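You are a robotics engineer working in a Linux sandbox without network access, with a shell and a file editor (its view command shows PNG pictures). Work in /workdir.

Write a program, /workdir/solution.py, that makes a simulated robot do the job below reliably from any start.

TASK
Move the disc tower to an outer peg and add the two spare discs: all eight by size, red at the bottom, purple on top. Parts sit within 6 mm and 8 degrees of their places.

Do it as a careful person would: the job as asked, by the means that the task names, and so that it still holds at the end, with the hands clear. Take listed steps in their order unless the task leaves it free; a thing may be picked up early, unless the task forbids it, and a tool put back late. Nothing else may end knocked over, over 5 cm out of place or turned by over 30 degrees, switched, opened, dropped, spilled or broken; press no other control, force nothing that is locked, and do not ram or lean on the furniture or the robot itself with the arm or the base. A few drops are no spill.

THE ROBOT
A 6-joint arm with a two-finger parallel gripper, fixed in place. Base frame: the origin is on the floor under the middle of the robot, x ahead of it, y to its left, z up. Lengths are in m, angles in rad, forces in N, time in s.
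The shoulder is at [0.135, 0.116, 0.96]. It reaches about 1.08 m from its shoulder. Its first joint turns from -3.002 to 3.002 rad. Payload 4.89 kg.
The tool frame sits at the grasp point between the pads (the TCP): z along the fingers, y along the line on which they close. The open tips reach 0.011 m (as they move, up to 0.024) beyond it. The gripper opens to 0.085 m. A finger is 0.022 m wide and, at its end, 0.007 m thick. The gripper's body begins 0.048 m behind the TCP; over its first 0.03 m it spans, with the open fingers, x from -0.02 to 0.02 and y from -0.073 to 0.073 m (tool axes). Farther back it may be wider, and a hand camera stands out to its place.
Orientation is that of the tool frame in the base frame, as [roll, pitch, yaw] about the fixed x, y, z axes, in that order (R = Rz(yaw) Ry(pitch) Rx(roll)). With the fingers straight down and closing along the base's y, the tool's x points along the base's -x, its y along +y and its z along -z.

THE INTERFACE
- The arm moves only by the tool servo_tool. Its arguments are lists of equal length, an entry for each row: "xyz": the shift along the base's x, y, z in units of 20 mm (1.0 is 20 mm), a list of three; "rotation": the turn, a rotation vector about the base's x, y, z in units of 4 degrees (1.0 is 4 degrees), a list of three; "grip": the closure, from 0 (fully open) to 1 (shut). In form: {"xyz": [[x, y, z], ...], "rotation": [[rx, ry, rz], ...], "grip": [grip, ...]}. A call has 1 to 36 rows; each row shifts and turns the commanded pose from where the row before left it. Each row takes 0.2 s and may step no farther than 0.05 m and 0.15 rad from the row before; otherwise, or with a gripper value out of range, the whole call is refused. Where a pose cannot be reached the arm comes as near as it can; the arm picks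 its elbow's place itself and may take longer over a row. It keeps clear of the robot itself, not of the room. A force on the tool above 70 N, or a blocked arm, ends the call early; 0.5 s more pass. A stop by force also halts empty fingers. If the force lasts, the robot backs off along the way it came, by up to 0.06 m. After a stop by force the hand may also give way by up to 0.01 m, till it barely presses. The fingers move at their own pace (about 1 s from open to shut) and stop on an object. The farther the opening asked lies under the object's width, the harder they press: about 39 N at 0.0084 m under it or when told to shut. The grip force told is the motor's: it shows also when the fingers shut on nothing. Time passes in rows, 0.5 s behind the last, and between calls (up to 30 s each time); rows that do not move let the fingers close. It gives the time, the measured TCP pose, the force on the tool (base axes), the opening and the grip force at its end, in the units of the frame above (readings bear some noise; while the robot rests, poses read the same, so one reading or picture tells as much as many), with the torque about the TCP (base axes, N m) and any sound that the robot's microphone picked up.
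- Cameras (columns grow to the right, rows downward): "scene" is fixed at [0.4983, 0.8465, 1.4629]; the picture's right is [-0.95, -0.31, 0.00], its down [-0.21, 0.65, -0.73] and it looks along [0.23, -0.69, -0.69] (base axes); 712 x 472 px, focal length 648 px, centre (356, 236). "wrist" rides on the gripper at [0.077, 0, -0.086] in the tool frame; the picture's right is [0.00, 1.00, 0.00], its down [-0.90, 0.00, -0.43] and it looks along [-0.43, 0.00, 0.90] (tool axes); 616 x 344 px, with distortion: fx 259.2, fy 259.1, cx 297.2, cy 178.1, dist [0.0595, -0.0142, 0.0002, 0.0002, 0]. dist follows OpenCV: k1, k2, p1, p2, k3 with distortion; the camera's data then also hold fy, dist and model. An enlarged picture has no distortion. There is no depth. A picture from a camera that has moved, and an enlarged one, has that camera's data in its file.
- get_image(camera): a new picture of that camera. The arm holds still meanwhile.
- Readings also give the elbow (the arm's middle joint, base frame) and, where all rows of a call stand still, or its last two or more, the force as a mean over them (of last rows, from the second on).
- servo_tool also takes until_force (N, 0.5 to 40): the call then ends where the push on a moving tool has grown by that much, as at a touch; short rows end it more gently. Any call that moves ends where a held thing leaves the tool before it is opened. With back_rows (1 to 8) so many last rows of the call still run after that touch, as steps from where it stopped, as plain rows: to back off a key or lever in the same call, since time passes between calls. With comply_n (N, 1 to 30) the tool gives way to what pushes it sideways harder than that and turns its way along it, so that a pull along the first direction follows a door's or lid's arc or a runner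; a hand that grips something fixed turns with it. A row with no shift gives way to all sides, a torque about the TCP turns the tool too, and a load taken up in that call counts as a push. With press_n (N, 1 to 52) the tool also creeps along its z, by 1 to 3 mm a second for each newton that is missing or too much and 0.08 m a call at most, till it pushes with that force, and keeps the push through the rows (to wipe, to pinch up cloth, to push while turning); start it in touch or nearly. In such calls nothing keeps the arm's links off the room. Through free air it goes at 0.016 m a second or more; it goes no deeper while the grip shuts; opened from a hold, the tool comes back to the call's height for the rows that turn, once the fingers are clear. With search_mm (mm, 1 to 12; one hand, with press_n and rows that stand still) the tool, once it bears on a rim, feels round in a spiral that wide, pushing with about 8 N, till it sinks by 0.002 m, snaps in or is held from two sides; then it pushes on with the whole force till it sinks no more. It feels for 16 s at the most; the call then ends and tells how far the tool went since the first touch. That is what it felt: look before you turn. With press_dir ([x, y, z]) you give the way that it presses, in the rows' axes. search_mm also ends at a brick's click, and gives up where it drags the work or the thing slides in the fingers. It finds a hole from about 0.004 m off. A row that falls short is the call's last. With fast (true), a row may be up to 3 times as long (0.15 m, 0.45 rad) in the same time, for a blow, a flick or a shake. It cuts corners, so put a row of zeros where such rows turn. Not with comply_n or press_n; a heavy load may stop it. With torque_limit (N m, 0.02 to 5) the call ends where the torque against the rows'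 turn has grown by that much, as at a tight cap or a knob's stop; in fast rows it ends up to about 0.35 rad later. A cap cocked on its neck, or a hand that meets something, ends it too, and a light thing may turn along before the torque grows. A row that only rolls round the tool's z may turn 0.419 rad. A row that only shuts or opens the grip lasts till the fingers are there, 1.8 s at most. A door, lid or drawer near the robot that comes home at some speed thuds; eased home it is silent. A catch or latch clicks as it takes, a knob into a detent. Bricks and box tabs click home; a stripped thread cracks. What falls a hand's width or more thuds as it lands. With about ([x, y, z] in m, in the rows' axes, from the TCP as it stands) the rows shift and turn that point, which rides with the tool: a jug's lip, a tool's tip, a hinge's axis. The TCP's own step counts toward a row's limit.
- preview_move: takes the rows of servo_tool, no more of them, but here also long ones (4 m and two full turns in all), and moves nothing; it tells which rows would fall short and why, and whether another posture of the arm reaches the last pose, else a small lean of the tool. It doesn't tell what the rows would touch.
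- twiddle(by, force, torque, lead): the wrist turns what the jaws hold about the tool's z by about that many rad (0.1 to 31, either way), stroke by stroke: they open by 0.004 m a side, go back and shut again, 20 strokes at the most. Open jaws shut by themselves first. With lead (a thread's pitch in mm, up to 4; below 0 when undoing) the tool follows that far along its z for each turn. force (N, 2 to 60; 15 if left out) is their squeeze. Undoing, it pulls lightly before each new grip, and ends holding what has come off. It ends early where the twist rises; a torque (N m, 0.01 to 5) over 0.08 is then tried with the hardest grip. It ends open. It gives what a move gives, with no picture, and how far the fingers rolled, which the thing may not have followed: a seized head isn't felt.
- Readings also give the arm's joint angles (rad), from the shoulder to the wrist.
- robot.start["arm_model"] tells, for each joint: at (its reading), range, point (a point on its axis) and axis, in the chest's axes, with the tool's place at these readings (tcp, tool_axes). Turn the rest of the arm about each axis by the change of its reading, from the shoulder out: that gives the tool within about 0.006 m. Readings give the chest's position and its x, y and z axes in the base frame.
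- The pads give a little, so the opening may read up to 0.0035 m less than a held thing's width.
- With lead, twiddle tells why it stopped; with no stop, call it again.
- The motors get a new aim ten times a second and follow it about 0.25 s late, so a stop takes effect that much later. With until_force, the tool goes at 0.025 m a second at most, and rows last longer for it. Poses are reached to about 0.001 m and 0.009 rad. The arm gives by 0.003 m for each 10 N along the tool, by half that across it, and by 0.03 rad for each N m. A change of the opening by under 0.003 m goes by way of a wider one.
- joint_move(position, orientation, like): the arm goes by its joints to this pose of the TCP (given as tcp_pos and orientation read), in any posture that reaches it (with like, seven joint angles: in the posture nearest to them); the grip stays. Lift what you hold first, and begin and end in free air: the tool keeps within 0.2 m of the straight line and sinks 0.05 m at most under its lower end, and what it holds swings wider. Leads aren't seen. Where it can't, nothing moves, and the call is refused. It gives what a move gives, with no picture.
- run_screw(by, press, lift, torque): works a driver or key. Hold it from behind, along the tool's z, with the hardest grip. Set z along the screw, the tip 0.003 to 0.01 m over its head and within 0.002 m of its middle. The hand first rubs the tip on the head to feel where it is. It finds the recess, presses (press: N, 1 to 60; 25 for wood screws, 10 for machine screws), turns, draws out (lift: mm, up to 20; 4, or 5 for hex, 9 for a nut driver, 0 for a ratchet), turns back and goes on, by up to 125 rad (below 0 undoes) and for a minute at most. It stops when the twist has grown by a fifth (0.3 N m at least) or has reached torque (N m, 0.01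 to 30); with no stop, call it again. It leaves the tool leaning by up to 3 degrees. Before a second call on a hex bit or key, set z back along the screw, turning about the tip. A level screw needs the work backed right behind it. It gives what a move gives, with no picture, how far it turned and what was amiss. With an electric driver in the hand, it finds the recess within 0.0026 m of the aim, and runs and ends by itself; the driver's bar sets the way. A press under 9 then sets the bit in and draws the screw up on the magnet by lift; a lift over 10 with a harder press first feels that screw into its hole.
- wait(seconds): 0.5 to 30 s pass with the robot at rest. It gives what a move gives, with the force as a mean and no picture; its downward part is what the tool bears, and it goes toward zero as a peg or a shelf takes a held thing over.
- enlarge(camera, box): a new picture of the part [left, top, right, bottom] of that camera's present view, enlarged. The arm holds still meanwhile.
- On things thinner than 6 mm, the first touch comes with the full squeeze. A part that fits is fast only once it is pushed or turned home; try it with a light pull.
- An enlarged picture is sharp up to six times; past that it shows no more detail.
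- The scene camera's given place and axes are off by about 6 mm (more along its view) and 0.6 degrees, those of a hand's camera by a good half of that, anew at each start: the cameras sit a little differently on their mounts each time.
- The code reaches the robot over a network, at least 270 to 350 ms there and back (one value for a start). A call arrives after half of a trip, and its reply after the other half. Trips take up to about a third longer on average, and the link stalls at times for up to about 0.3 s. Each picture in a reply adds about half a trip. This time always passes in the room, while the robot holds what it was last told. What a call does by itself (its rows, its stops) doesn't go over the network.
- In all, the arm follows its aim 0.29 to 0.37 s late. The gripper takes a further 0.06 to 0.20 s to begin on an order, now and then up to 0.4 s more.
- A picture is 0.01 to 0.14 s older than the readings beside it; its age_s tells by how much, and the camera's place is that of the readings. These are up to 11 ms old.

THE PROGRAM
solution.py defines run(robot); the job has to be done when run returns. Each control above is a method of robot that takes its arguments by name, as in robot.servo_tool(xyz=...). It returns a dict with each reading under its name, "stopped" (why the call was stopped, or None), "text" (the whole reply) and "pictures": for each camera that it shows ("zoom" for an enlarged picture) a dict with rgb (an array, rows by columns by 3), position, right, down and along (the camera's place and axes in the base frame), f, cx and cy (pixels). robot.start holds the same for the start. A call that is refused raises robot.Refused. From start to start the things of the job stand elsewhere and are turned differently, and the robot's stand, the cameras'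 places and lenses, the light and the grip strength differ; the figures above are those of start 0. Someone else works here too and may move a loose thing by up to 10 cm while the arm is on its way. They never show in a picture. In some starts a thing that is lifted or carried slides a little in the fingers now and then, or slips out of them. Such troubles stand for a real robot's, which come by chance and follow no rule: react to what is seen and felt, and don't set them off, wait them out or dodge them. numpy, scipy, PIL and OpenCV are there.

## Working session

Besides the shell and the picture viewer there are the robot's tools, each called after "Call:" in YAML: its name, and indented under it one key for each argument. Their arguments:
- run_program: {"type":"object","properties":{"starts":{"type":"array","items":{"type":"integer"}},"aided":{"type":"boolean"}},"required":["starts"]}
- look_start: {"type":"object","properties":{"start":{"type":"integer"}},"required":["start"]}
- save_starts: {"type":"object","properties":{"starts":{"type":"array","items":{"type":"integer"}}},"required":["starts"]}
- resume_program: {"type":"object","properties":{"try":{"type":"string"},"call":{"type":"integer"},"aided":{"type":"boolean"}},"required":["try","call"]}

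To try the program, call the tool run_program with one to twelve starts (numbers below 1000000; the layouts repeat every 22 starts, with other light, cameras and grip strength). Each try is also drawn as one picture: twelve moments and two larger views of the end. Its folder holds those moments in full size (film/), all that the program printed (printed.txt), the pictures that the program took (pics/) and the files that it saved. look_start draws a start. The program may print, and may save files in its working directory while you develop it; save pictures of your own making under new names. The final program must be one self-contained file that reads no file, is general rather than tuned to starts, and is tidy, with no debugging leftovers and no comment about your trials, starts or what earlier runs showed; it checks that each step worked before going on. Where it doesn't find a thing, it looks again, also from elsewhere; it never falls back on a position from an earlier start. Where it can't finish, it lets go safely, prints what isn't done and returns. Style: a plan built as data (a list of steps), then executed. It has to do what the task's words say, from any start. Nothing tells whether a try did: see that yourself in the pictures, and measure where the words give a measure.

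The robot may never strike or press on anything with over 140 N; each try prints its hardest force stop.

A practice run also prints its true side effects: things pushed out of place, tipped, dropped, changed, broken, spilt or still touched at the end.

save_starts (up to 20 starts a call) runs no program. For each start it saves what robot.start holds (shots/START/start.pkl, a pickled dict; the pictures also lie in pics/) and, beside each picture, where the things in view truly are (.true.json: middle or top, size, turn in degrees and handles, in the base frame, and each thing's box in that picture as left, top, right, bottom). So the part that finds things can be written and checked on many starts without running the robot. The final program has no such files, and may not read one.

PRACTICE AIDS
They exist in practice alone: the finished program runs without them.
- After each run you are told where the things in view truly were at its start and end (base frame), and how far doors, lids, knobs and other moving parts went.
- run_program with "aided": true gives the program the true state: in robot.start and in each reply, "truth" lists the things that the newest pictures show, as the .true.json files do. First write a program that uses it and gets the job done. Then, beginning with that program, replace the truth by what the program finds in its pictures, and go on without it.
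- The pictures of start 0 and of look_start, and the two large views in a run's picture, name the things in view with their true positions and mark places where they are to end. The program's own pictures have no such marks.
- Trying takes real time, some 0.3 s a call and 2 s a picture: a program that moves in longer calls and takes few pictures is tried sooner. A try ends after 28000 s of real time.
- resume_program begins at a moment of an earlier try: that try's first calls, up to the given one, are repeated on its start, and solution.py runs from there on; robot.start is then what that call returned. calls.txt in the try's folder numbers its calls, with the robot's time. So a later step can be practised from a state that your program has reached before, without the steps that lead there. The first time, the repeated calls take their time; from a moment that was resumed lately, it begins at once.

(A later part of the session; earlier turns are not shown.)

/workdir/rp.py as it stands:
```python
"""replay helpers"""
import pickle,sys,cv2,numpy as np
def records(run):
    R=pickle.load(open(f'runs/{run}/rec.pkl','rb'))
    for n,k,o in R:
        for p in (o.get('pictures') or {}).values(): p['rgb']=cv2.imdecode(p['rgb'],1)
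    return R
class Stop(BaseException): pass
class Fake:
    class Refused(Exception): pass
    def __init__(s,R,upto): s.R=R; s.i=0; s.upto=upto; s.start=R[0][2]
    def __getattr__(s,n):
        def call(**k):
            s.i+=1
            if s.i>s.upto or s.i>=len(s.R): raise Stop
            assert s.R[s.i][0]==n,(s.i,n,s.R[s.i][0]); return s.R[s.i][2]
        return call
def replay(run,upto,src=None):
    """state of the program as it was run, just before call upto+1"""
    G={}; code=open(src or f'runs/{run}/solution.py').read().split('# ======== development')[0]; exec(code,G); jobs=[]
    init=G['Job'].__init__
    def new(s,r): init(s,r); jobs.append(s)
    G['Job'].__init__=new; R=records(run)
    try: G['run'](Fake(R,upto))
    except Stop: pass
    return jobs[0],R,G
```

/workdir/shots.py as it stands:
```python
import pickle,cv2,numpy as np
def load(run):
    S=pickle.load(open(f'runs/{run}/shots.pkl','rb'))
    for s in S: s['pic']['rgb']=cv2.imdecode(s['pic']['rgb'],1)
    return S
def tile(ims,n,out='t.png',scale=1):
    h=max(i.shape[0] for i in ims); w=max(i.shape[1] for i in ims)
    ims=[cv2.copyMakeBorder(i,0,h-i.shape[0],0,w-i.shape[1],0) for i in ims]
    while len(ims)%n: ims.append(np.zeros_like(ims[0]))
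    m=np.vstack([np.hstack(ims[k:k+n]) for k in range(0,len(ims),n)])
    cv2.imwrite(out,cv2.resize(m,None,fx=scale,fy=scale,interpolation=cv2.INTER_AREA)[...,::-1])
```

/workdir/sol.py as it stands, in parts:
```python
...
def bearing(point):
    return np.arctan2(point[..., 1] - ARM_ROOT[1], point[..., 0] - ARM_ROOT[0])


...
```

Call:
run_program:
  starts: [100,103,104,105,106,107,108,109]
  aided: false

```text
start 100: the program ran to its end; ended at 634 s after 268 calls; force stops 0; side effects: none; picture: runs/018_start100/film.png
truly, at the start (base frame, m): wooden peg board middle [0.713, 0.373, 0.852], turned 157.0 degrees; red disc middle [0.517, 0.435, 0.788], turned -155.0 degrees; blue disc middle [0.713, 0.373, 0.8], turned 159.0 degrees; orange disc middle [0.713, 0.372, 0.815], turned 176.0 degrees; large green disc middle [0.713, 0.373, 0.831], turned -167.0 degrees; yellow disc middle [0.712, 0.372, 0.846], turned -150.0 degrees; pink disc middle [0.714, 0.373, 0.861], turned -133.0 degrees; small green disc middle [0.713, 0.372, 0.876], turned -116.0 degrees; purple disc middle [0.744, 0.195, 0.788], turned -83.0 degrees
truly, at the end (base frame, m): wooden peg board middle [0.714, 0.377, 0.852], turned 157.0 degrees; red disc middle [0.651, 0.405, 0.8], turned -145.0 degrees; blue disc middle [0.651, 0.404, 0.815], turned 142.0 degrees; orange disc middle [0.652, 0.405, 0.831], turned 165.0 degrees; large green disc middle [0.652, 0.404, 0.846], turned -177.0 degrees; yellow disc middle [0.651, 0.404, 0.861], turned -168.0 degrees; pink disc middle [0.651, 0.404, 0.876], turned -140.0 degrees; small green disc middle [0.651, 0.403, 0.892], turned -132.0 degrees; purple disc middle [0.65, 0.404, 0.907], turned -65.0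 degrees; terminal cover middle [0.662, 0.615, 0.816], turned to -0.0 degrees (shut 0.0, open 85.0); mains cord middle [0.986, 0.461, 0.783]; power unit middle [0.678, 0.698, 0.818], turned -45.0 degrees
truly, parts that move: terminal cover turns from 0 (shut) to 85 (open) degrees: -0 at the start, -0 to -0 on the way, -0 at the end; red stop button slides from 0 (shut) to 4 (open) mm: 0 at the start, 0 to 0 on the way, 0 at the end
Done: all eight discs are on an outer peg, by size.

start 103: the program ran to its end; ended at 680 s after 282 calls; force stops 0; side effects: none; picture: runs/018_start103/film.png
truly, at the start (base frame, m): wooden peg board middle [0.734, 0.564, 0.852], turned -80.0 degrees; red disc middle [0.563, 0.655, 0.788], turned 160.0 degrees; blue disc middle [0.734, 0.563, 0.8], turned -78.0 degrees; orange disc middle [0.734, 0.564, 0.815], turned -61.0 degrees; large green disc middle [0.734, 0.563, 0.831], turned -44.0 degrees; yellow disc middle [0.735, 0.563, 0.846], turned -27.0 degrees; pink disc middle [0.733, 0.564, 0.861], turned -10.0 degrees; small green disc middle [0.734, 0.563, 0.876], turned 7.0 degrees; purple disc middle [0.836, 0.438, 0.788], turned -76.0 degrees
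truly, at the end (base frame, m): wooden peg board middle [0.734, 0.565, 0.852], turned -80.0 degrees; red disc middle [0.745, 0.498, 0.8], turned 168.0 degrees; blue disc middle [0.743, 0.498, 0.815], turned -36.0 degrees; orange disc middle [0.743, 0.498, 0.831], turned -17.0 degrees; large green disc middle [0.744, 0.497, 0.846], turned -27.0 degrees; yellow disc middle [0.744, 0.497, 0.861], turned 1.0 degrees; pink disc middle [0.743, 0.497, 0.876], turned 22.0 degrees; small green disc middle [0.743, 0.497, 0.892], turned 49.0 degrees; purple disc middle [0.743, 0.496, 0.907], turned -84.0 degrees; terminal cover middle [0.662, 0.827, 0.816], turned to -0.0 degrees (shut 0.0, open 85.0); mains cord middle [0.986, 0.673, 0.783]; red stop button middle [0.606, 0.922, 0.869], slid to 0.0 (shut 0.0, open 0.004); power unit middle [0.678, 0.91, 0.818], turned -45.0 degrees
truly, parts that move: terminal cover turns from 0 (shut) to 85 (open) degrees: -0 at the start, -0 to -0 on the way, -0 at the end; red stop button slides from 0 (shut) to 4 (open) mm: 0 at the start, 0 to 0 on the way, 0 at the end
Done: all eight discs are on an outer peg, by size.

start 104: the program ran to its end; ended at 642 s after 271 calls; force stops 0; side effects: none; picture: runs/018_start104/film.png
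truly, at the start (base frame, m): wooden peg board middle [0.877, 0.254, 0.852], turned 3.0 degrees; red disc middle [0.599, 0.324, 0.788], turned -155.0 degrees; blue disc middle [0.878, 0.253, 0.8], turned 6.0 degrees; orange disc middle [0.877, 0.254, 0.815], turned 23.0 degrees; large green disc middle [0.877, 0.253, 0.831], turned 40.0 degrees; yellow disc middle [0.878, 0.254, 0.846], turned 57.0 degrees; pink disc middle [0.877, 0.253, 0.861], turned 74.0 degrees; small green disc middle [0.877, 0.254, 0.876], turned 91.0 degrees; purple disc middle [0.818, 0.113, 0.788], turned -40.0 degrees
truly, at the end (base frame, m): wooden peg board middle [0.878, 0.253, 0.852], turned 4.0 degrees; red disc middle [0.809, 0.25, 0.8], turned 127.0 degrees; blue disc middle [0.809, 0.248, 0.815], turned -125.0 degrees; orange disc middle [0.81, 0.248, 0.831], turned -107.0 degrees; large green disc middle [0.81, 0.248, 0.846], turned -74.0 degrees; yellow disc middle [0.811, 0.247, 0.861], turned -28.0 degrees; pink disc middle [0.81, 0.247, 0.876], turned -4.0 degrees; small green disc middle [0.809, 0.248, 0.892], turned 10.0 degrees; purple disc middle [0.81, 0.248, 0.907], turned -29.0 degrees; mains cord middle [0.986, 0.462, 0.783]
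truly, parts that move: terminal cover turns from 0 (shut) to 85 (open) degrees: -0 at the start, -0 to -0 on the way, -0 at the end; red stop button slides from 0 (shut) to 4 (open) mm: 0 at the start, 0 to 0 on the way, 0 at the end
Done: all eight discs are on an outer peg, by size.

start 105: the program ran to its end; ended at 650 s after 262 calls; force stops 0; side effects: none; picture: runs/018_start105/film.png
truly, at the start (base frame, m): wooden peg board middle [0.769, 0.423, 0.852], turned 129.0 degrees; red disc middle [0.617, 0.519, 0.788], turned -46.0 degrees; blue disc middle [0.769, 0.424, 0.8], turned 131.0 degrees; orange disc middle [0.769, 0.422, 0.815], turned 148.0 degrees; large green disc middle [0.77, 0.424, 0.831], turned 165.0 degrees; yellow disc middle [0.769, 0.423, 0.846], turned -178.0 degrees; pink disc middle [0.77, 0.423, 0.861], turned -161.0 degrees; small green disc middle [0.769, 0.423, 0.876], turned -144.0 degrees; purple disc middle [0.887, 0.337, 0.788], turned 24.0 degrees
truly, at the end (base frame, m): wooden peg board middle [0.769, 0.423, 0.852], turned 129.0 degrees; red disc middle [0.726, 0.475, 0.8], turned -66.0 degrees; blue disc middle [0.727, 0.475, 0.815], turned 128.0 degrees; orange disc middle [0.726, 0.476, 0.831], turned 141.0 degrees; large green disc middle [0.725, 0.476, 0.846], turned 142.0 degrees; yellow disc middle [0.726, 0.476, 0.861], turned 174.0 degrees; pink disc middle [0.726, 0.476, 0.876], turned -164.0 degrees; small green disc middle [0.725, 0.475, 0.892], turned -145.0 degrees; purple disc middle [0.725, 0.475, 0.907], turned -19.0 degrees; terminal cover middle [0.732, 0.686, 0.816], turned to -0.0 degrees (shut 0.0, open 85.0); mains cord middle [1.057, 0.532, 0.783]; red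 stop button middle [0.677, 0.781, 0.869], slid to 0.0 (shut 0.0, open 0.004); power unit middle [0.749, 0.768, 0.818], turned -45.0 degrees
truly, parts that move: terminal cover turns from 0 (shut) to 85 (open) degrees: -0 at the start, -0 to -0 on the way, -0 at the end; red stop button slides from 0 (shut) to 4 (open) mm: 0 at the start, 0 to 0 on the way, 0 at the end
Done: all eight discs are on an outer peg, by size.

start 106: the program ran to its end; ended at 1222 s after 373 calls; force stops 0; side effects: none; picture: runs/018_start106/film.png
truly, at the start (base frame, m): wooden peg board middle [0.734, 0.374, 0.852], turned -9.0 degrees; red disc middle [0.615, 0.514, 0.788], turned 43.0 degrees; blue disc middle [0.734, 0.374, 0.8], turned -7.0 degrees; orange disc middle [0.733, 0.375, 0.815], turned 10.0 degrees; large green disc middle [0.734, 0.374, 0.831], turned 27.0 degrees; yellow disc middle [0.734, 0.374, 0.846], turned 44.0 degrees; pink disc middle [0.733, 0.374, 0.861], turned 61.0 degrees; small green disc middle [0.734, 0.374, 0.876], turned 78.0 degrees; purple disc middle [0.84, 0.276, 0.788], turned 155.0 degrees
truly, at the end (base frame, m): wooden peg board middle [0.734, 0.374, 0.852], turned -9.0 degrees; red disc middle [0.667, 0.385, 0.8], turned 0.0 degrees; blue disc middle [0.667, 0.384, 0.815], turned -55.0 degrees; orange disc middle [0.667, 0.384, 0.831], turned -41.0 degrees; large green disc middle [0.667, 0.385, 0.846], turned -17.0 degrees; yellow disc middle [0.75, 0.58, 0.788], turned -169.0 degrees; pink disc middle [0.773, 0.239, 0.788], turned -30.0 degrees; small green disc middle [0.735, 0.287, 0.788], turned 21.0 degrees; purple disc middle [0.84, 0.276, 0.788], turned 155.0 degrees; terminal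 cover middle [0.696, 0.65, 0.816], turned to -0.0 degrees (shut 0.0, open 85.0); red stop button middle [0.641, 0.746, 0.869], slid to 0.0 (shut 0.0, open 0.004); power unit middle [0.713, 0.733, 0.818], turned -45.0 degrees; black capacitor middle [0.726, 0.809, 0.863], turned -45.0 degrees; mains cord middle [1.02, 0.496, 0.783]; small grey parts bag middle [0.623, 0.851, 0.785]; servo lead middle [0.719, 0.919, 0.794]
truly, parts that move: terminal cover turns from 0 (shut) to 85 (open) degrees: -0 at the start, -0 to -0 on the way, -0 at the end; red stop button slides from 0 (shut) to 4 (open) mm: 0 at the start, 0 to 0 on the way, 0 at the end
Trouble: the yellow disc has slipped out of the fingers.
Trouble: the way down was not free (stopped in row 4: the force on the tool changed by as much as was asked; the commanded pose now lies on the row's line, as far along as the tool got).
Trouble: the way down was not free (stopped in row 3: the force on the tool changed by as much as was asked; the commanded pose now lies on the row's line, as far along as the tool got).
Trouble: the way down was not free (stopped in row 3: the force on the tool changed by as much as was asked; the commanded pose now lies on the row's line, as far along as the tool got).
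Trouble: the yellow disc is not where it was expected.
Trouble: the way down was not free (stopped in row 5: the force on the tool changed by as much as was asked; the commanded pose now lies on the row's line, as far along as the tool got).
Trouble: the way down was not free (stopped in row 3: the force on the tool changed by as much as was asked; the commanded pose now lies on the row's line, as far along as the tool got).
Trouble: the way down was not free (stopped in row 4: the force on the tool changed by as much as was asked; the commanded pose now lies on the row's line, as far along as the tool got).
Trouble: the way down was not free (stopped in row 3: the force on the tool changed by as much as was asked; the commanded pose now lies on the row's line, as far along as the tool got).
Trouble: the yellow disc is not where it was expected.
Trouble: the way down was not free (stopped in row 5: the force on the tool changed by as much as was asked; the commanded pose now lies on the row's line, as far along as the tool got).
Trouble: the way down was not free (stopped in row 4: the force on the tool changed by as much as was asked; the commanded pose now lies on the row's line, as far along as the tool got).
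Trouble: the way down was not free (stopped in row 5: the force on the tool changed by as much as was asked; the commanded pose now lies on the row's line, as far along as the tool got).
Trouble: the way down was not free (stopped in row 3: the force on the tool changed by as much as was asked; the commanded pose now lies on the row's line, as far along as the tool got).
Not done. Not stacked: yellow, pink, small green, purple. Not found: none.

start 107: the program ran to its end; ended at 636 s after 261 calls; force stops 0; side effects: none; picture: runs/018_start107/film.png
truly, at the start (base frame, m): wooden peg board middle [0.709, 0.568, 0.852], turned -68.0 degrees; red disc middle [0.583, 0.47, 0.788], turned -50.0 degrees; blue disc middle [0.709, 0.568, 0.8], turned -65.0 degrees; orange disc middle [0.709, 0.569, 0.815], turned -48.0 degrees; large green disc middle [0.709, 0.568, 0.831], turned -31.0 degrees; yellow disc middle [0.71, 0.568, 0.846], turned -14.0 degrees; pink disc middle [0.709, 0.569, 0.861], turned 3.0 degrees; small green disc middle [0.71, 0.568, 0.876], turned 20.0 degrees; purple disc middle [0.795, 0.419, 0.788], turned 1.0 degrees
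truly, at the end (base frame, m): wooden peg board middle [0.707, 0.569, 0.852], turned -68.0 degrees; red disc middle [0.732, 0.506, 0.8], turned 64.0 degrees; blue disc middle [0.734, 0.506, 0.815], turned 2.0 degrees; orange disc middle [0.734, 0.507, 0.831], turned 16.0 degrees; large green disc middle [0.735, 0.507, 0.846], turned -32.0 degrees; yellow disc middle [0.735, 0.506, 0.861], turned -16.0 degrees; pink disc middle [0.734, 0.508, 0.876], turned 1.0 degrees; small green disc middle [0.733, 0.506, 0.892], turned 14.0 degrees; purple disc middle [0.734, 0.507, 0.907], turned -82.0 degrees; terminal cover middle [0.626, 0.792, 0.816], turned to -0.0 degrees (shut 0.0, open 85.0); mains cord middle [0.951, 0.638, 0.783]; red stop button middle [0.571, 0.887, 0.869], slid to 0.0 (shut 0.0, open 0.004); power unit middle [0.642, 0.874, 0.818], turned -45.0 degrees; black capacitor middle [0.655, 0.95, 0.863], turned -45.0 degrees
truly, parts that move: terminal cover turns from 0 (shut) to 85 (open) degrees: -0 at the start, -0 to -0 on the way, -0 at the end; red stop button slides from 0 (shut) to 4 (open) mm: 0 at the start, 0 to 0 on the way, 0 at the end
Done: all eight discs are on an outer peg, by size.

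start 108: the program ran to its end; ended at 642 s after 251 calls; force stops 0; side effects: none; picture: runs/018_start108/film.png
truly, at the start (base frame, m): wooden peg board middle [0.71, 0.362, 0.852], turned 14.0 degrees; red disc middle [0.575, 0.483, 0.788], turned 38.0 degrees; blue disc middle [0.711, 0.362, 0.8], turned 17.0 degrees; orange disc middle [0.71, 0.362, 0.815], turned 34.0 degrees; large green disc middle [0.711, 0.362, 0.831], turned 51.0 degrees; yellow disc middle [0.711, 0.363, 0.846], turned 68.0 degrees; pink disc middle [0.71, 0.361, 0.861], turned 85.0 degrees; small green disc middle [0.711, 0.362, 0.876], turned 102.0 degrees; purple disc middle [0.766, 0.186, 0.788], turned 76.0 degrees; red stop button middle [0.606, 0.71, 0.869], slid to 0.0 (shut 0.0, open 0.004); terminal cover middle [0.661, 0.615, 0.816], turned to -0.0 degrees (shut 0.0, open 85.0)
truly, at the end (base frame, m): wooden peg board middle [0.708, 0.362, 0.852], turned 14.0 degrees; red disc middle [0.643, 0.345, 0.8], turned -5.0 degrees; blue disc middle [0.642, 0.345, 0.815], turned -51.0 degrees; orange disc middle [0.642, 0.345, 0.831], turned -43.0 degrees; large green disc middle [0.642, 0.345, 0.846], turned -16.0 degrees; yellow disc middle [0.641, 0.344, 0.861], turned -6.0 degrees; pink disc middle [0.641, 0.344, 0.876], turned 15.0 degrees; small green disc middle [0.641, 0.344, 0.892], turned 34.0 degrees; purple disc middle [0.641, 0.344, 0.907], turned 92.0 degrees; mains cord middle [0.986, 0.462, 0.783]; power unit middle [0.678, 0.698, 0.818], turned -45.0 degrees
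truly, parts that move: red stop button slides from 0 (shut) to 4 (open) mm: 0 at the start, 0 to 0 on the way, 0 at the end; terminal cover turns from 0 (shut) to 85 (open) degrees: -0 at the start, -0 to -0 on the way, -0 at the end
Done: all eight discs are on an outer peg, by size.

start 109: the program ran to its end; ended at 650 s after 258 calls; force stops 0; side effects: none; picture: runs/018_start109/film.png
truly, at the start (base frame, m): wooden peg board middle [0.652, 0.529, 0.852], turned -40.0 degrees; red disc middle [0.497, 0.505, 0.788], turned -149.0 degrees; blue disc middle [0.652, 0.529, 0.8], turned -38.0 degrees; orange disc middle [0.652, 0.53, 0.815], turned -21.0 degrees; large green disc middle [0.652, 0.529, 0.831], turned -4.0 degrees; yellow disc middle [0.653, 0.529, 0.846], turned 13.0 degrees; pink disc middle [0.651, 0.529, 0.861], turned 30.0 degrees; small green disc middle [0.653, 0.529, 0.876], turned 47.0 degrees; purple disc middle [0.7, 0.336, 0.788], turned 89.0 degrees
truly, at the end (base frame, m): wooden peg board middle [0.651, 0.529, 0.852], turned -40.0 degrees; red disc middle [0.599, 0.572, 0.8], turned -61.0 degrees; blue disc middle [0.597, 0.572, 0.815], turned -60.0 degrees; orange disc middle [0.597, 0.572, 0.831], turned -48.0 degrees; large green disc middle [0.597, 0.571, 0.846], turned -29.0 degrees; yellow disc middle [0.597, 0.571, 0.861], turned -15.0 degrees; pink disc middle [0.598, 0.571, 0.876], turned 11.0 degrees; small green disc middle [0.597, 0.571, 0.892], turned 30.0 degrees; purple disc middle [0.597, 0.571, 0.907], turned 109.0 degrees; terminal cover middle [0.591, 0.756, 0.816], turned to -0.0 degrees (shut 0.0, open 85.0); mains cord middle [0.915, 0.603, 0.783]; red stop button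 middle [0.535, 0.851, 0.869], slid to 0.0 (shut 0.0, open 0.004); power unit middle [0.607, 0.839, 0.818], turned -45.0 degrees
truly, parts that move: terminal cover turns from 0 (shut) to 85 (open) degrees: -0 at the start, -0 to -0 on the way, -0 at the end; red stop button slides from 0 (shut) to 4 (open) mm: 0 at the start, 0 to 0 on the way, 0 at the end
Done: all eight discs are on an outer peg, by size.
```

```bash
cd /workdir && grep -v "find\|^.\{6\}       " runs/018_start106/log.txt | awk '/slipped/{p=1} p' | cut -c1-170 | head -70; grep -n "slipped" -B8 runs/018_start106/log.txt | cut -c1-150
```

```text
 150.1 TROUBLE move the yellow disc has slipped out of the fingers # 48 sup 0.89
 153.9    move True [1.0, -0.0, 0.2] F [-0.3, -0.1, -0.5] w 0.0554 0.1 
 157.4    move True [0.5, -0.2, -1.3] F [0.0, 0.1, 0.9] w 0.0554 0.0 
 160.8    move True [0.3, -0.1, 0.4] F [0.2, 0.3, 0.1] w 0.0554 0.0 
 165.0    move True [0.1, 0.3, 1.1] F [0.0, -1.2, -0.2] w 0.0554 0.0 
 168.4    move True [0.6, 0.5, 0.5] F [-0.4, -0.3, -0.2] w 0.0554 0.1 
 168.4 SURVEY # 58 bmark [0.91, 0.89, 0.84, 0.86, 0.93] board [733.8, 373.7] 171.1  mount [76.8, -1.1, -84.1] spots 2541 tall 168
 198.1    move True [0.3, 0.5, 1.4] F [-0.8, -0.2, -0.1] w 0.0604 0.0 
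 198.1 board 0.7 sup 0.96  # 61
 198.1 share large green 0.57
 204.3    move True [0.0, 0.9, 0.4] F [1.5, -0.5, -0.5] w 0.0604 0.0 
 204.3 board 0.6 sup 0.85  # 63
 204.3 share large green 0.92
 204.3    settle [0.0, 0.9, 0.4]
 209.6    move True [-0.2, 0.9, -0.3] F [0.4, -0.3, -0.3] w 0.0485 23.1 
 209.6 PICKED large green tilt 45 swing 51 w 0.3
 209.6 spot large green [893.8, 453.7] swing 45
 216.4    move True [-0.6, -0.4, -1.0] F [-0.3, 0.1, -0.4] w 0.0485 23.1 
 223.4    move True [-0.9, 0.5, -0.4] F [-0.1, 0.0, -0.2] w 0.0485 22.5 
 226.5    move False [-0.0, 0.9, 6.0] F [-0.4, -0.2, 0.2] w 0.0485 22.7 stopped in row 11: the force on the tool changed by as much as was asked; the commanded pose now l
 227.9 SET [-0.0, 0.9, -0.0]
 230.1    move True [-0.6, -0.6, 0.3] F [0.2, 0.2, 0.5] w 0.0603 0.1 
 230.1 disc large green 0.9 sup 1.0  # 71
 235.1    move True [-0.4, -0.1, 0.3] F [-0.4, -0.2, 0.8] w 0.0644 0.0 
 237.7    move True [0.3, -0.2, 1.1] F [-0.5, 0.6, -0.2] w 0.0644 0.1 
 237.7 board 0.9 sup 0.96  # 75
 237.7 share orange 0.0
 244.7    move True [1.6, 0.8, 1.0] F [0.3, -0.4, 0.2] w 0.0644 0.2 
 244.7 board 0.7 sup 0.95  # 77
 244.7 share orange 1.0
 246.4    settle [0.6, 0.5, -0.0]
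 251.1    move True [0.5, 0.8, 0.6] F [0.0, 0.3, 0.1] w 0.0523 22.5 
 251.1 PICKED orange tilt 45 swing 51 w -0.5
 251.1 spot orange [853.8, 197.7] swing 0
 257.0    move True [0.4, 0.9, 1.2] F [-0.4, 0.0, -0.3] w 0.0523 22.8 
 264.1    move True [0.0, 0.0, 0.5] F [-0.2, 0.1, -0.3] w 0.0523 22.7 
 267.5    move False [0.0, 0.0, 6.6] F [0.4, -1.3, 0.1] w 0.0523 23.0 stopped in row 12: the force on the tool changed by as much as was asked; the commanded pose now lie
 269.1 SET [0.0, 0.0, 0.6]
 271.1    move True [-0.2, -0.1, -0.5] F [-0.6, -0.4, 0.1] w 0.0651 0.2 
 271.1 disc orange 0.9 sup 1.0  # 86
 276.1    move True [0.1, -0.2, -0.2] F [0.0, 0.4, 0.7] w 0.0694 0.1 
 279.9    move True [1.2, 0.7, -0.0] F [0.0, 0.2, 0.2] w 0.0694 0.1 
 279.9 board 0.6 sup 0.96  # 90
 279.9 share blue 0.0
 287.3    move True [1.0, 1.5, 0.8] F [-0.5, -0.2, 0.0] w 0.0694 0.0 
 287.3 board 0.9 sup 0.91  # 92
 287.3 share blue 1.0
 290.3    settle [0.4, -0.8, 0.0]
 295.3    move True [0.8, 0.8, 0.4] F [0.8, 0.2, -0.3] w 0.058 23.3 
 295.3 PICKED blue tilt 45 swing 51 w 0.6
 295.3 spot blue [821.8, 493.7] swing 75
 300.6    move True [0.7, 1.4, 0.3] F [-0.3, -0.6, -0.2] w 0.058 22.3 
 307.6    move True [1.4, 1.9, 0.9] F [-0.1, 0.5, 0.4] w 0.058 22.5 
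 310.9    move False [0.7, 0.9, 6.6] F [-0.4, -0.2, 1.6] w 0.058 22.9 stopped in row 12: the force on the tool changed by as much as was asked; the commanded pose now lie
 312.3 SET [0.7, 1.0, 0.4]
 314.3    move True [0.1, 0.9, 0.7] F [1.0, -0.2, 0.1] w 0.0687 0.0 
 314.3 disc blue 2.0 sup 1.0  # 102
 319.4    move True [-0.5, -0.2, -0.4] F [0.1, 0.3, 0.3] w 0.074 0.0 
 322.4    move True [0.0, -0.1, -0.1] F [0.3, 0.5, -0.1] w 0.074 0.1 
 327.9    move True [-0.1, 0.3, -1.0] F [0.3, -0.4, -0.2] w 0.074 0.0 
 327.9 disc red 2.0 sup 1.0  # 107
 327.9 share red 1.0
 331.3    move True [0.1, 0.0, 0.2] F [0.7, -0.6, 0.2] w 0.074 0.0 
 331.3 disc red 0.6 sup 0.95  # 109
 331.3 share red 1.0
 331.3    settle [0.1, 0.0, 0.2]
 337.0    move True [0.1, 0.0, -0.3] F [-0.1, 0.0, -0.8] w 0.0627 23.0 
 337.0 PICKED red tilt 45 swing 33 w 0.7
 340.1    move True [0.3, -0.2, 0.4] F [0.1, -0.3, -0.1] w 0.0627 23.0 
 340.1 held red True off [0.8, -0.4, -0.9] lean 0.3 sup 0.8  # 114
59- 131.4 share yellow 1.0
60- 137.0    move True [-0.7, -1.0, -0.1] F [0.0, -0.4, -0.1] w 0.0554 0.0 
61- 137.0 board 0.4 sup 0.89  # 44
62- 137.0 share yellow 1.0
63- 137.0    settle [-0.7, -1.0, -0.1]
64- 142.1    move True [-1.1, -0.6, 0.7] F [0.1, 0.1, 0.6] w 0.0438 22.5 
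65- 142.1 PICKED yellow tilt 45 swing 51 w 0.2
66- 142.1 spot yellow [829.6, 198.0] swing 0
67: 150.1 TROUBLE move the yellow disc has slipped out of the fingers # 48 sup 0.89
```

View /workdir/runs/018_start106/film.png

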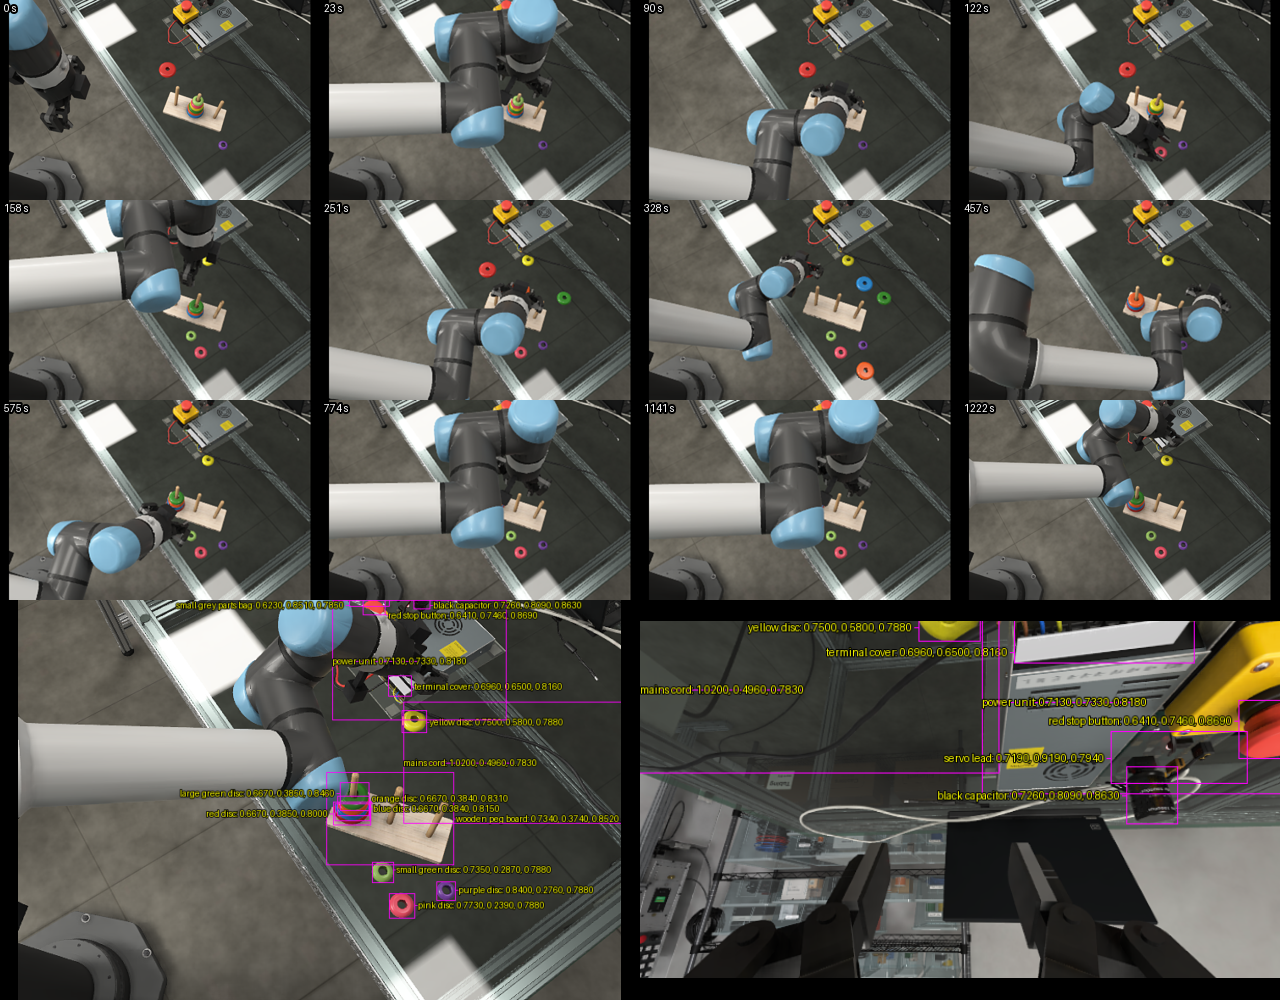

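```bash
cd /workdir && grep -v "find\|^.\{6\}       [^y]" runs/018_start106/log.txt | awk '$1+0>575' | grep -v "move True" | cut -c1-130 | head -70; cat > t27.py <<'E'
import rp,sys,numpy as np
from h import *
R=rp.records('018_start106')
for i,(n,k,o) in enumerate(R):
    if n=='servo_tool' and o['clock']>575 and o.get('stopped'):
        F=Rotation.from_euler('xyz',o['orientation']).as_matrix(); p=np.array(o['tcp_pos']); az=np.arctan2(-F[0,1],F[1,1])
        print(i,round(o['clock']),p.round(3),'az',round(np.degrees(az)),'swing',round(np.degrees(az-bearing(p))),'tilt',round(np.degrees(np.arccos(-F[2,2]))),o['force'],o['wrist_torque'])
E
python t27.py; cat t13.py
```

```text
 577.8 SURVEY # 209 bmark [0.89, 0.88, 0.71, 0.83, 0.84] board [733.7, 373.8] 171.0  mount [76.3, -0.5, -84.3] spots 3266 tall 177
 577.8       yellow [752.6, 581.4, 787.7] 0.0 None 
 609.0 disc yellow 0.9 sup 1.0  # 213
 609.0 share yellow 1.0
 611.6    move False [0.3, -0.2, 27.3] F [-0.3, 0.1, 0.6] w 0.0559 0.6 stopped in row 3: the force on the tool changed by as much 
 611.6 TROUBLE lower the way down was not free (stopped in row 3: the force on the tool changed by as much as was asked; the comma
 632.7 SURVEY # 225 bmark [0.87, 0.89, 0.69, 0.84, 0.86] board [733.8, 374.3] 171.1  mount [76.1, -0.2, -83.9] spots 3323 tall 183
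 632.7       yellow [752.4, 581.5, 787.7] 0.0 None 
 666.5 TROUBLE track_disc the yellow disc is not where it was expected # 229 sup 0.41
 688.6 SURVEY # 240 bmark [0.89, 0.9, 0.7, 0.83, 0.85] board [733.6, 374.1] 170.9  mount [76.1, 0.1, -84.2] spots 3303 tall 168
 688.6       yellow [752.9, 581.5, 787.7] 0.0 None 
 721.2 disc yellow 0.7 sup 1.0  # 244
 721.2 share yellow 1.0
 724.6    move False [0.3, 0.0, 6.5] F [1.4, -0.3, 1.8] w 0.0559 0.6 stopped in row 5: the force on the tool changed by as much as
 724.6 TROUBLE lower the way down was not free (stopped in row 5: the force on the tool changed by as much as was asked; the comma
 747.4 SURVEY # 256 bmark [0.9, 0.91, 0.7, 0.85, 0.84] board [734.1, 373.8] 170.9  mount [76.4, -0.5, -84.1] spots 3362 tall 174
 747.4       yellow [750.6, 580.8, 787.7] 0.0 None 
 782.6 disc yellow 0.8 sup 1.0  # 260
 782.6 share yellow 1.0
 785.1    move False [-0.6, 0.9, 30.8] F [-0.6, 0.3, 0.3] w 0.0557 0.2 stopped in row 3: the force on the tool changed by as much 
 785.1 TROUBLE lower the way down was not free (stopped in row 3: the force on the tool changed by as much as was asked; the comma
 806.4 SURVEY # 272 bmark [0.88, 0.9, 0.7, 0.84, 0.85] board [734.2, 373.7] 171.1  mount [76.2, -0.7, -84.0] spots 3312 tall 168
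 806.4       yellow [750.0, 580.5, 787.7] 0.0 None 
 844.6 disc yellow 0.7 sup 0.77  # 276
 844.6 share yellow 1.0
 847.3    move False [-0.3, 1.1, 24.6] F [0.1, -0.8, 0.2] w 0.0557 0.1 stopped in row 4: the force on the tool changed by as much 
 847.3 TROUBLE lower the way down was not free (stopped in row 4: the force on the tool changed by as much as was asked; the comma
 869.0 SURVEY # 288 bmark [0.89, 0.89, 0.71, 0.84, 0.86] board [733.8, 374.2] 171.0  mount [75.6, -0.0, -84.3] spots 3336 tall 180
 869.0       yellow [750.0, 581.1, 787.7] 0.0 None 
 905.7 disc yellow 0.5 sup 1.0  # 292
 905.7 share yellow 1.0
 908.0    move False [-0.4, 1.7, 33.9] F [0.4, 0.5, -1.1] w 0.0557 0.1 stopped in row 3: the force on the tool changed by as much 
 908.0 TROUBLE lower the way down was not free (stopped in row 3: the force on the tool changed by as much as was asked; the comma
 929.5 SURVEY # 304 bmark [0.9, 0.9, 0.71, 0.86, 0.86] board [733.9, 374.0] 171.0  mount [75.8, -0.4, -84.3] spots 3301 tall 174
 929.5       yellow [749.7, 580.8, 787.7] 0.0 None 
 965.8 TROUBLE track_disc the yellow disc is not where it was expected # 308 sup 0.42
 988.0 SURVEY # 319 bmark [0.89, 0.9, 0.7, 0.83, 0.86] board [733.7, 374.0] 171.0  mount [76.1, -0.3, -84.4] spots 3309 tall 162
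 988.0       yellow [749.7, 581.0, 787.7] 0.0 None 
1026.2 disc yellow 1.2 sup 1.0  # 323
1026.2 share yellow 1.0
1029.8    move False [0.1, -0.4, 3.7] F [-0.3, 1.0, 3.0] w 0.0558 0.8 stopped in row 5: the force on the tool changed by as much a
1029.8 TROUBLE lower the way down was not free (stopped in row 5: the force on the tool changed by as much as was asked; the comma
1052.7 SURVEY # 335 bmark [0.88, 0.88, 0.71, 0.84, 0.85] board [734.2, 373.7] 171.1  mount [76.3, -0.7, -84.1] spots 3297 tall 189
1052.7       yellow [750.2, 580.6, 787.7] 0.0 None 
1089.2 disc yellow 0.6 sup 0.88  # 339
1089.2 share yellow 0.71
1092.2    move False [-0.7, 0.8, 16.3] F [-0.4, -0.2, 0.3] w 0.0557 0.0 stopped in row 4: the force on the tool changed by as much
1092.2 TROUBLE lower the way down was not free (stopped in row 4: the force on the tool changed by as much as was asked; the comma
1116.3 SURVEY # 351 bmark [0.89, 0.9, 0.7, 0.83, 0.85] board [733.7, 373.9] 171.1  mount [76.4, -0.7, -84.1] spots 3342 tall 186
1116.3       yellow [749.6, 580.8, 787.7] 0.0 None 
1154.1 disc yellow 0.6 sup 0.91  # 355
1154.1 share yellow 1.0
1157.2    move False [-0.7, 1.0, 17.6] F [0.2, 0.0, 2.1] w 0.0562 0.5 stopped in row 5: the force on the tool changed by as much a
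1157.2 TROUBLE lower the way down was not free (stopped in row 5: the force on the tool changed by as much as was asked; the comma
1180.2 SURVEY # 367 bmark [0.87, 0.9, 0.69, 0.83, 0.85] board [733.8, 374.0] 170.8  mount [76.4, 0.2, -84.1] spots 2636 tall 165
1180.2       yellow [749.8, 580.4, 787.7] 0.0 None 
1215.9 disc yellow 0.7 sup 1.0  # 371
1215.9 share yellow 1.0
1218.4    move False [0.1, 0.1, 30.7] F [0.3, -0.6, 1.7] w 0.056 0.3 stopped in row 3: the force on the tool changed by as much as
1218.4 TROUBLE lower the way down was not free (stopped in row 3: the force on the tool changed by as much as was asked; the comma
1221.6 cpu 373.015598251
214 612 [0.754 0.578 0.832] az 87 swing 47 tilt 26 [-0.3, 0.1, 0.6] [-0.01, 0.04, 0.01]
245 725 [0.756 0.576 0.811] az 115 swing 76 tilt 34 [1.4, -0.3, 1.8] [0.01, -0.07, 0.01]
261 785 [0.744 0.576 0.834] az 39 swing -1 tilt 45 [-0.6, 0.3, 0.3] [0.01, -0.01, 0.01]
277 847 [0.742 0.581 0.828] az -1 swing -41 tilt 45 [0.1, -0.8, 0.2] [0.0, 0.0, 0.0]
293 908 [0.75  0.583 0.838] az 67 swing 27 tilt 14 [0.4, 0.5, -1.1] [-0.05, -0.02, 0.01]
324 1030 [0.753 0.575 0.808] az 119 swing 80 tilt 34 [-0.3, 1.0, 3.0] [0.0, -0.06, -0.02]
340 1092 [0.747 0.583 0.816] az 163 swing 123 tilt 11 [-0.4, -0.2, 0.3] [0.04, 0.02, 0.01]
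356 1157 [0.75  0.578 0.817] az -81 swing -121 tilt 12 [0.2, 0.0, 2.1] [0.04, -0.06, 0.0]
372 1218 [0.743 0.575 0.834] az 39 swing -1 tilt 45 [0.3, -0.6, 1.7] [0.02, 0.01, 0.0]
from h import *
import rp,sys
def topmap(job,G,k=1000):
    c=job.board.centre; im=np.zeros((760,760,3),np.uint8)
    def P(p): return (int(380-(p[1]-c[1])*k),int(380-(p[0]-c[0])*k))
    for s,r in zip(job.tabletop.spots,job.tabletop.room): g=int(min(255,40+r*4000)); cv2.circle(im,P(s),3,(g,g,g),-1)
    for b in job.tabletop.tall: cv2.circle(im,P(b),5,(0,0,255),1)
    for n,b in job.board.bodies().items():
        for q in b: cv2.circle(im,P(q),int(q[3]*k),(0,160,255) if n!='plank' else (200,100,0),1)
    for d in job.discs.values(): cv2.circle(im,P(d.centre),int(d.radius*k),(0,255,0),2)
    cv2.line(im,P(c),P(ARM_ROOT),(255,255,0),1)
    return im
if __name__=='__main__':
    job,R,G=rp.replay(sys.argv[1],int(sys.argv[2]))
    a=topmap(job,G)
    b=R[0][2]['pictures']['scene']['rgb'][...,::-1]
    b=np.vstack([b,np.zeros((760-b.shape[0],b.shape[1],3),np.uint8)])
    cv2.imwrite('t.png',np.hstack([a,b]))
```

```bash
cd /workdir && cat > t28.py <<'E'
import rp,sys,numpy as np,cv2
R=rp.records('018_start106')
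ims=[]
for i in (213,244,260,276,292,339):
    assert R[i][0]=='get_image',(i,R[i][0])
    im=R[i][2]['pictures']['wrist']['rgb'][...,::-1].copy(); cv2.putText(im,str(i),(5,20),0,.7,(0,255,255),2); ims.append(im)
s=R[0][2]['pictures']['scene']['rgb'][...,::-1]
cv2.imwrite('t.png',np.vstack([np.hstack(ims[:3]),np.hstack(ims[3:])]))
E
python t28.py; ls runs/018_start106/film; python t13.py 018_start106 210 2>&1 | tail -1; cp t.png m0.png; python t28.py
```

```text
00_0s.png
01_23s.png
02_90s.png
03_122s.png
04_158s.png
05_251s.png
06_328s.png
07_457s.png
08_575s.png
09_774s.png
10_1141s.png
11_1222s.png
Trouble: the way down was not free (stopped in row 3: the force on the tool changed by as much as was asked; the commanded pose now lies on the row's line, as far along as the tool got).
```

View /workdir/t.png

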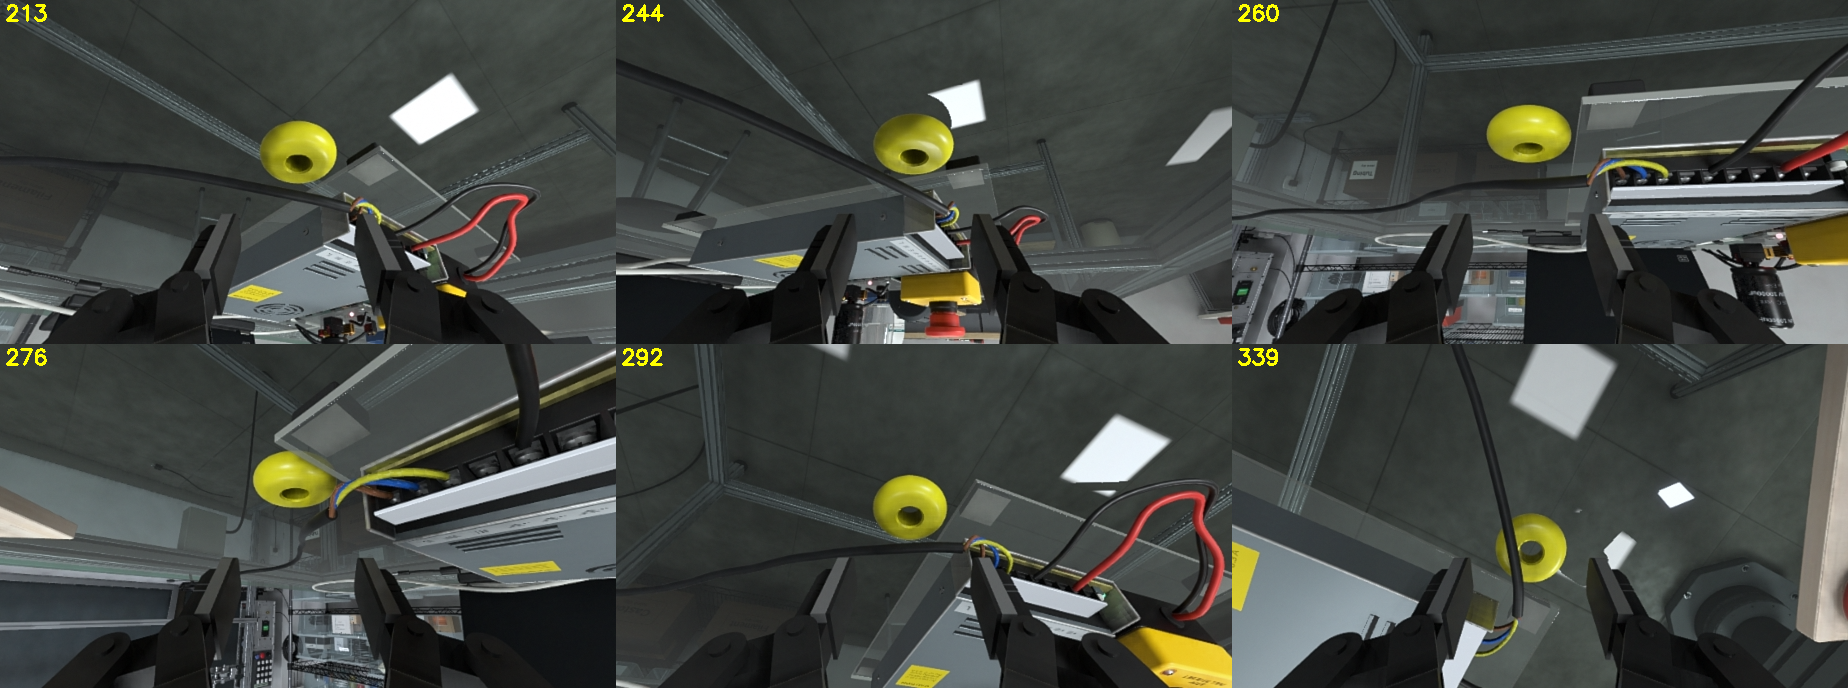

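View /workdir/m0.png

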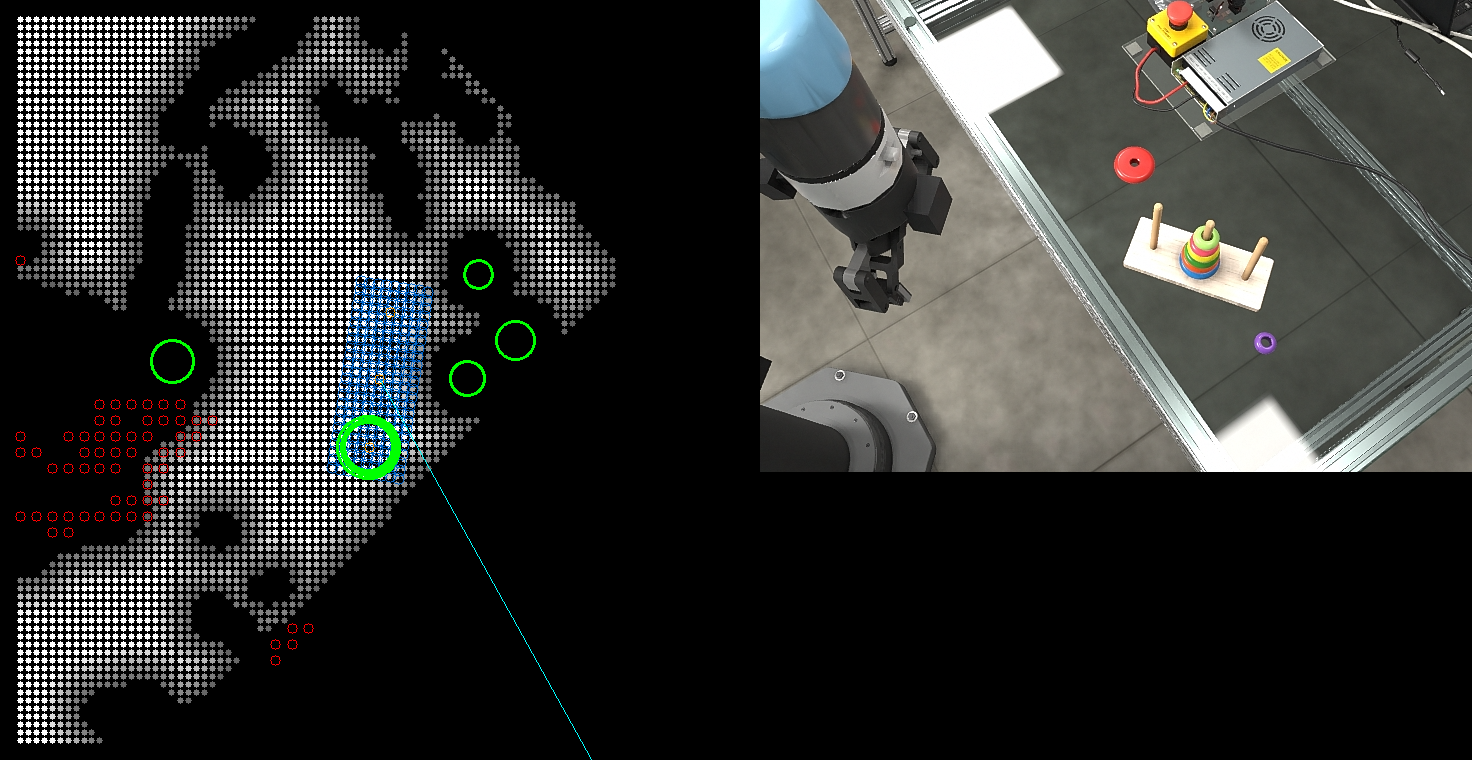

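```bash
cd /workdir && grep -v "find\|^.\{6\}       [^y]" runs/018_start106/log.txt | awk '$1+0>520 && $1+0<580' | cut -c1-130; sed -n 185,200p runs/018_start106/calls.txt | cut -c1-150; cat > t29.py <<'E'
# save the job's state of a run at a call
import rp,sys,pickle
for a in sys.argv[1:]:
    run,call=a.split(':'); job,R,G=rp.replay(run,int(call))
    pickle.dump(dict(board=(job.board.centre,job.board.axes),discs={n:(d.centre,d.axes) for n,d in job.discs.items()},top=job.tabletop.__dict__,mishaps=job.mishaps),open(f'/tmp/st_{run}_{call}.pkl','wb'))
E
python t29.py 018_start106:193
```

```text
 522.0    move True [0.6, -0.5, -0.5] F [-0.3, -0.2, 0.4] w 0.0556 0.1 
 522.0 SURVEY # 193 bmark [0.9, 0.88, 0.71, 0.81, 0.86] board [733.5, 374.0] 170.9  mount [76.1, 0.4, -84.3] spots 3313 tall 174
 522.0       yellow [753.0, 581.5, 787.7] 0.0 None 
 548.4    move True [0.3, -0.2, -0.0] F [0.4, 0.5, -0.5] w 0.0556 0.0 
 554.0    move True [-0.2, -0.7, 0.4] F [-0.6, -0.6, -0.7] w 0.0556 0.1 
 554.0 disc yellow 0.4 sup 1.0  # 197
 554.0 share yellow 1.0
 556.3    move False [-0.1, -0.1, 32.8] F [0.3, -0.5, -0.2] w 0.0556 0.1 stopped in row 3: the force on the tool changed by as muc
 556.3 TROUBLE lower the way down was not free (stopped in row 3: the force on the tool changed by as much as was asked; the comma
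 559.5    move True [0.4, -0.7, -0.9] F [-0.4, 0.7, 0.5] w 0.0556 0.2 
 563.3    move True [0.2, -0.4, -0.0] F [-0.6, 0.2, 0.3] w 0.0556 0.2 
 566.8    move True [0.2, -0.3, -0.2] F [1.0, 0.5, -0.4] w 0.0556 0.1 
 570.1    move True [1.1, -0.4, 1.4] F [0.2, 0.0, -0.4] w 0.0556 0.0 
 574.4    move True [0.3, 0.8, 0.6] F [0.4, 0.2, -1.4] w 0.0556 0.1 
 577.8    move True [1.2, -0.0, 1.1] F [-0.2, 0.5, 0.1] w 0.0556 0.1 
 577.8 SURVEY # 209 bmark [0.89, 0.88, 0.71, 0.83, 0.84] board [733.7, 373.8] 171.0  mount [76.3, -0.5, -84.3] spots 3266 tall 177
 577.8       yellow [752.6, 581.4, 787.7] 0.0 None 
185 508.1 s get_image
186 511.2 s servo_tool
187 511.5 s get_image
188 514.5 s servo_tool
189 514.9 s get_image
190 518.7 s servo_tool
191 519.0 s get_image
192 522.0 s servo_tool
193 522.4 s get_image
194 545.1 s servo_tool
195 548.4 s servo_tool
196 554.0 s servo_tool
197 554.3 s get_image
198 556.3 s servo_tool
199 559.5 s servo_tool
200 563.3 s servo_tool
Trouble: the yellow disc has slipped out of the fingers.
Trouble: the way down was not free (stopped in row 4: the force on the tool changed by as much as was asked; the commanded pose now lies on the row's line, as far along as the tool got).
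```

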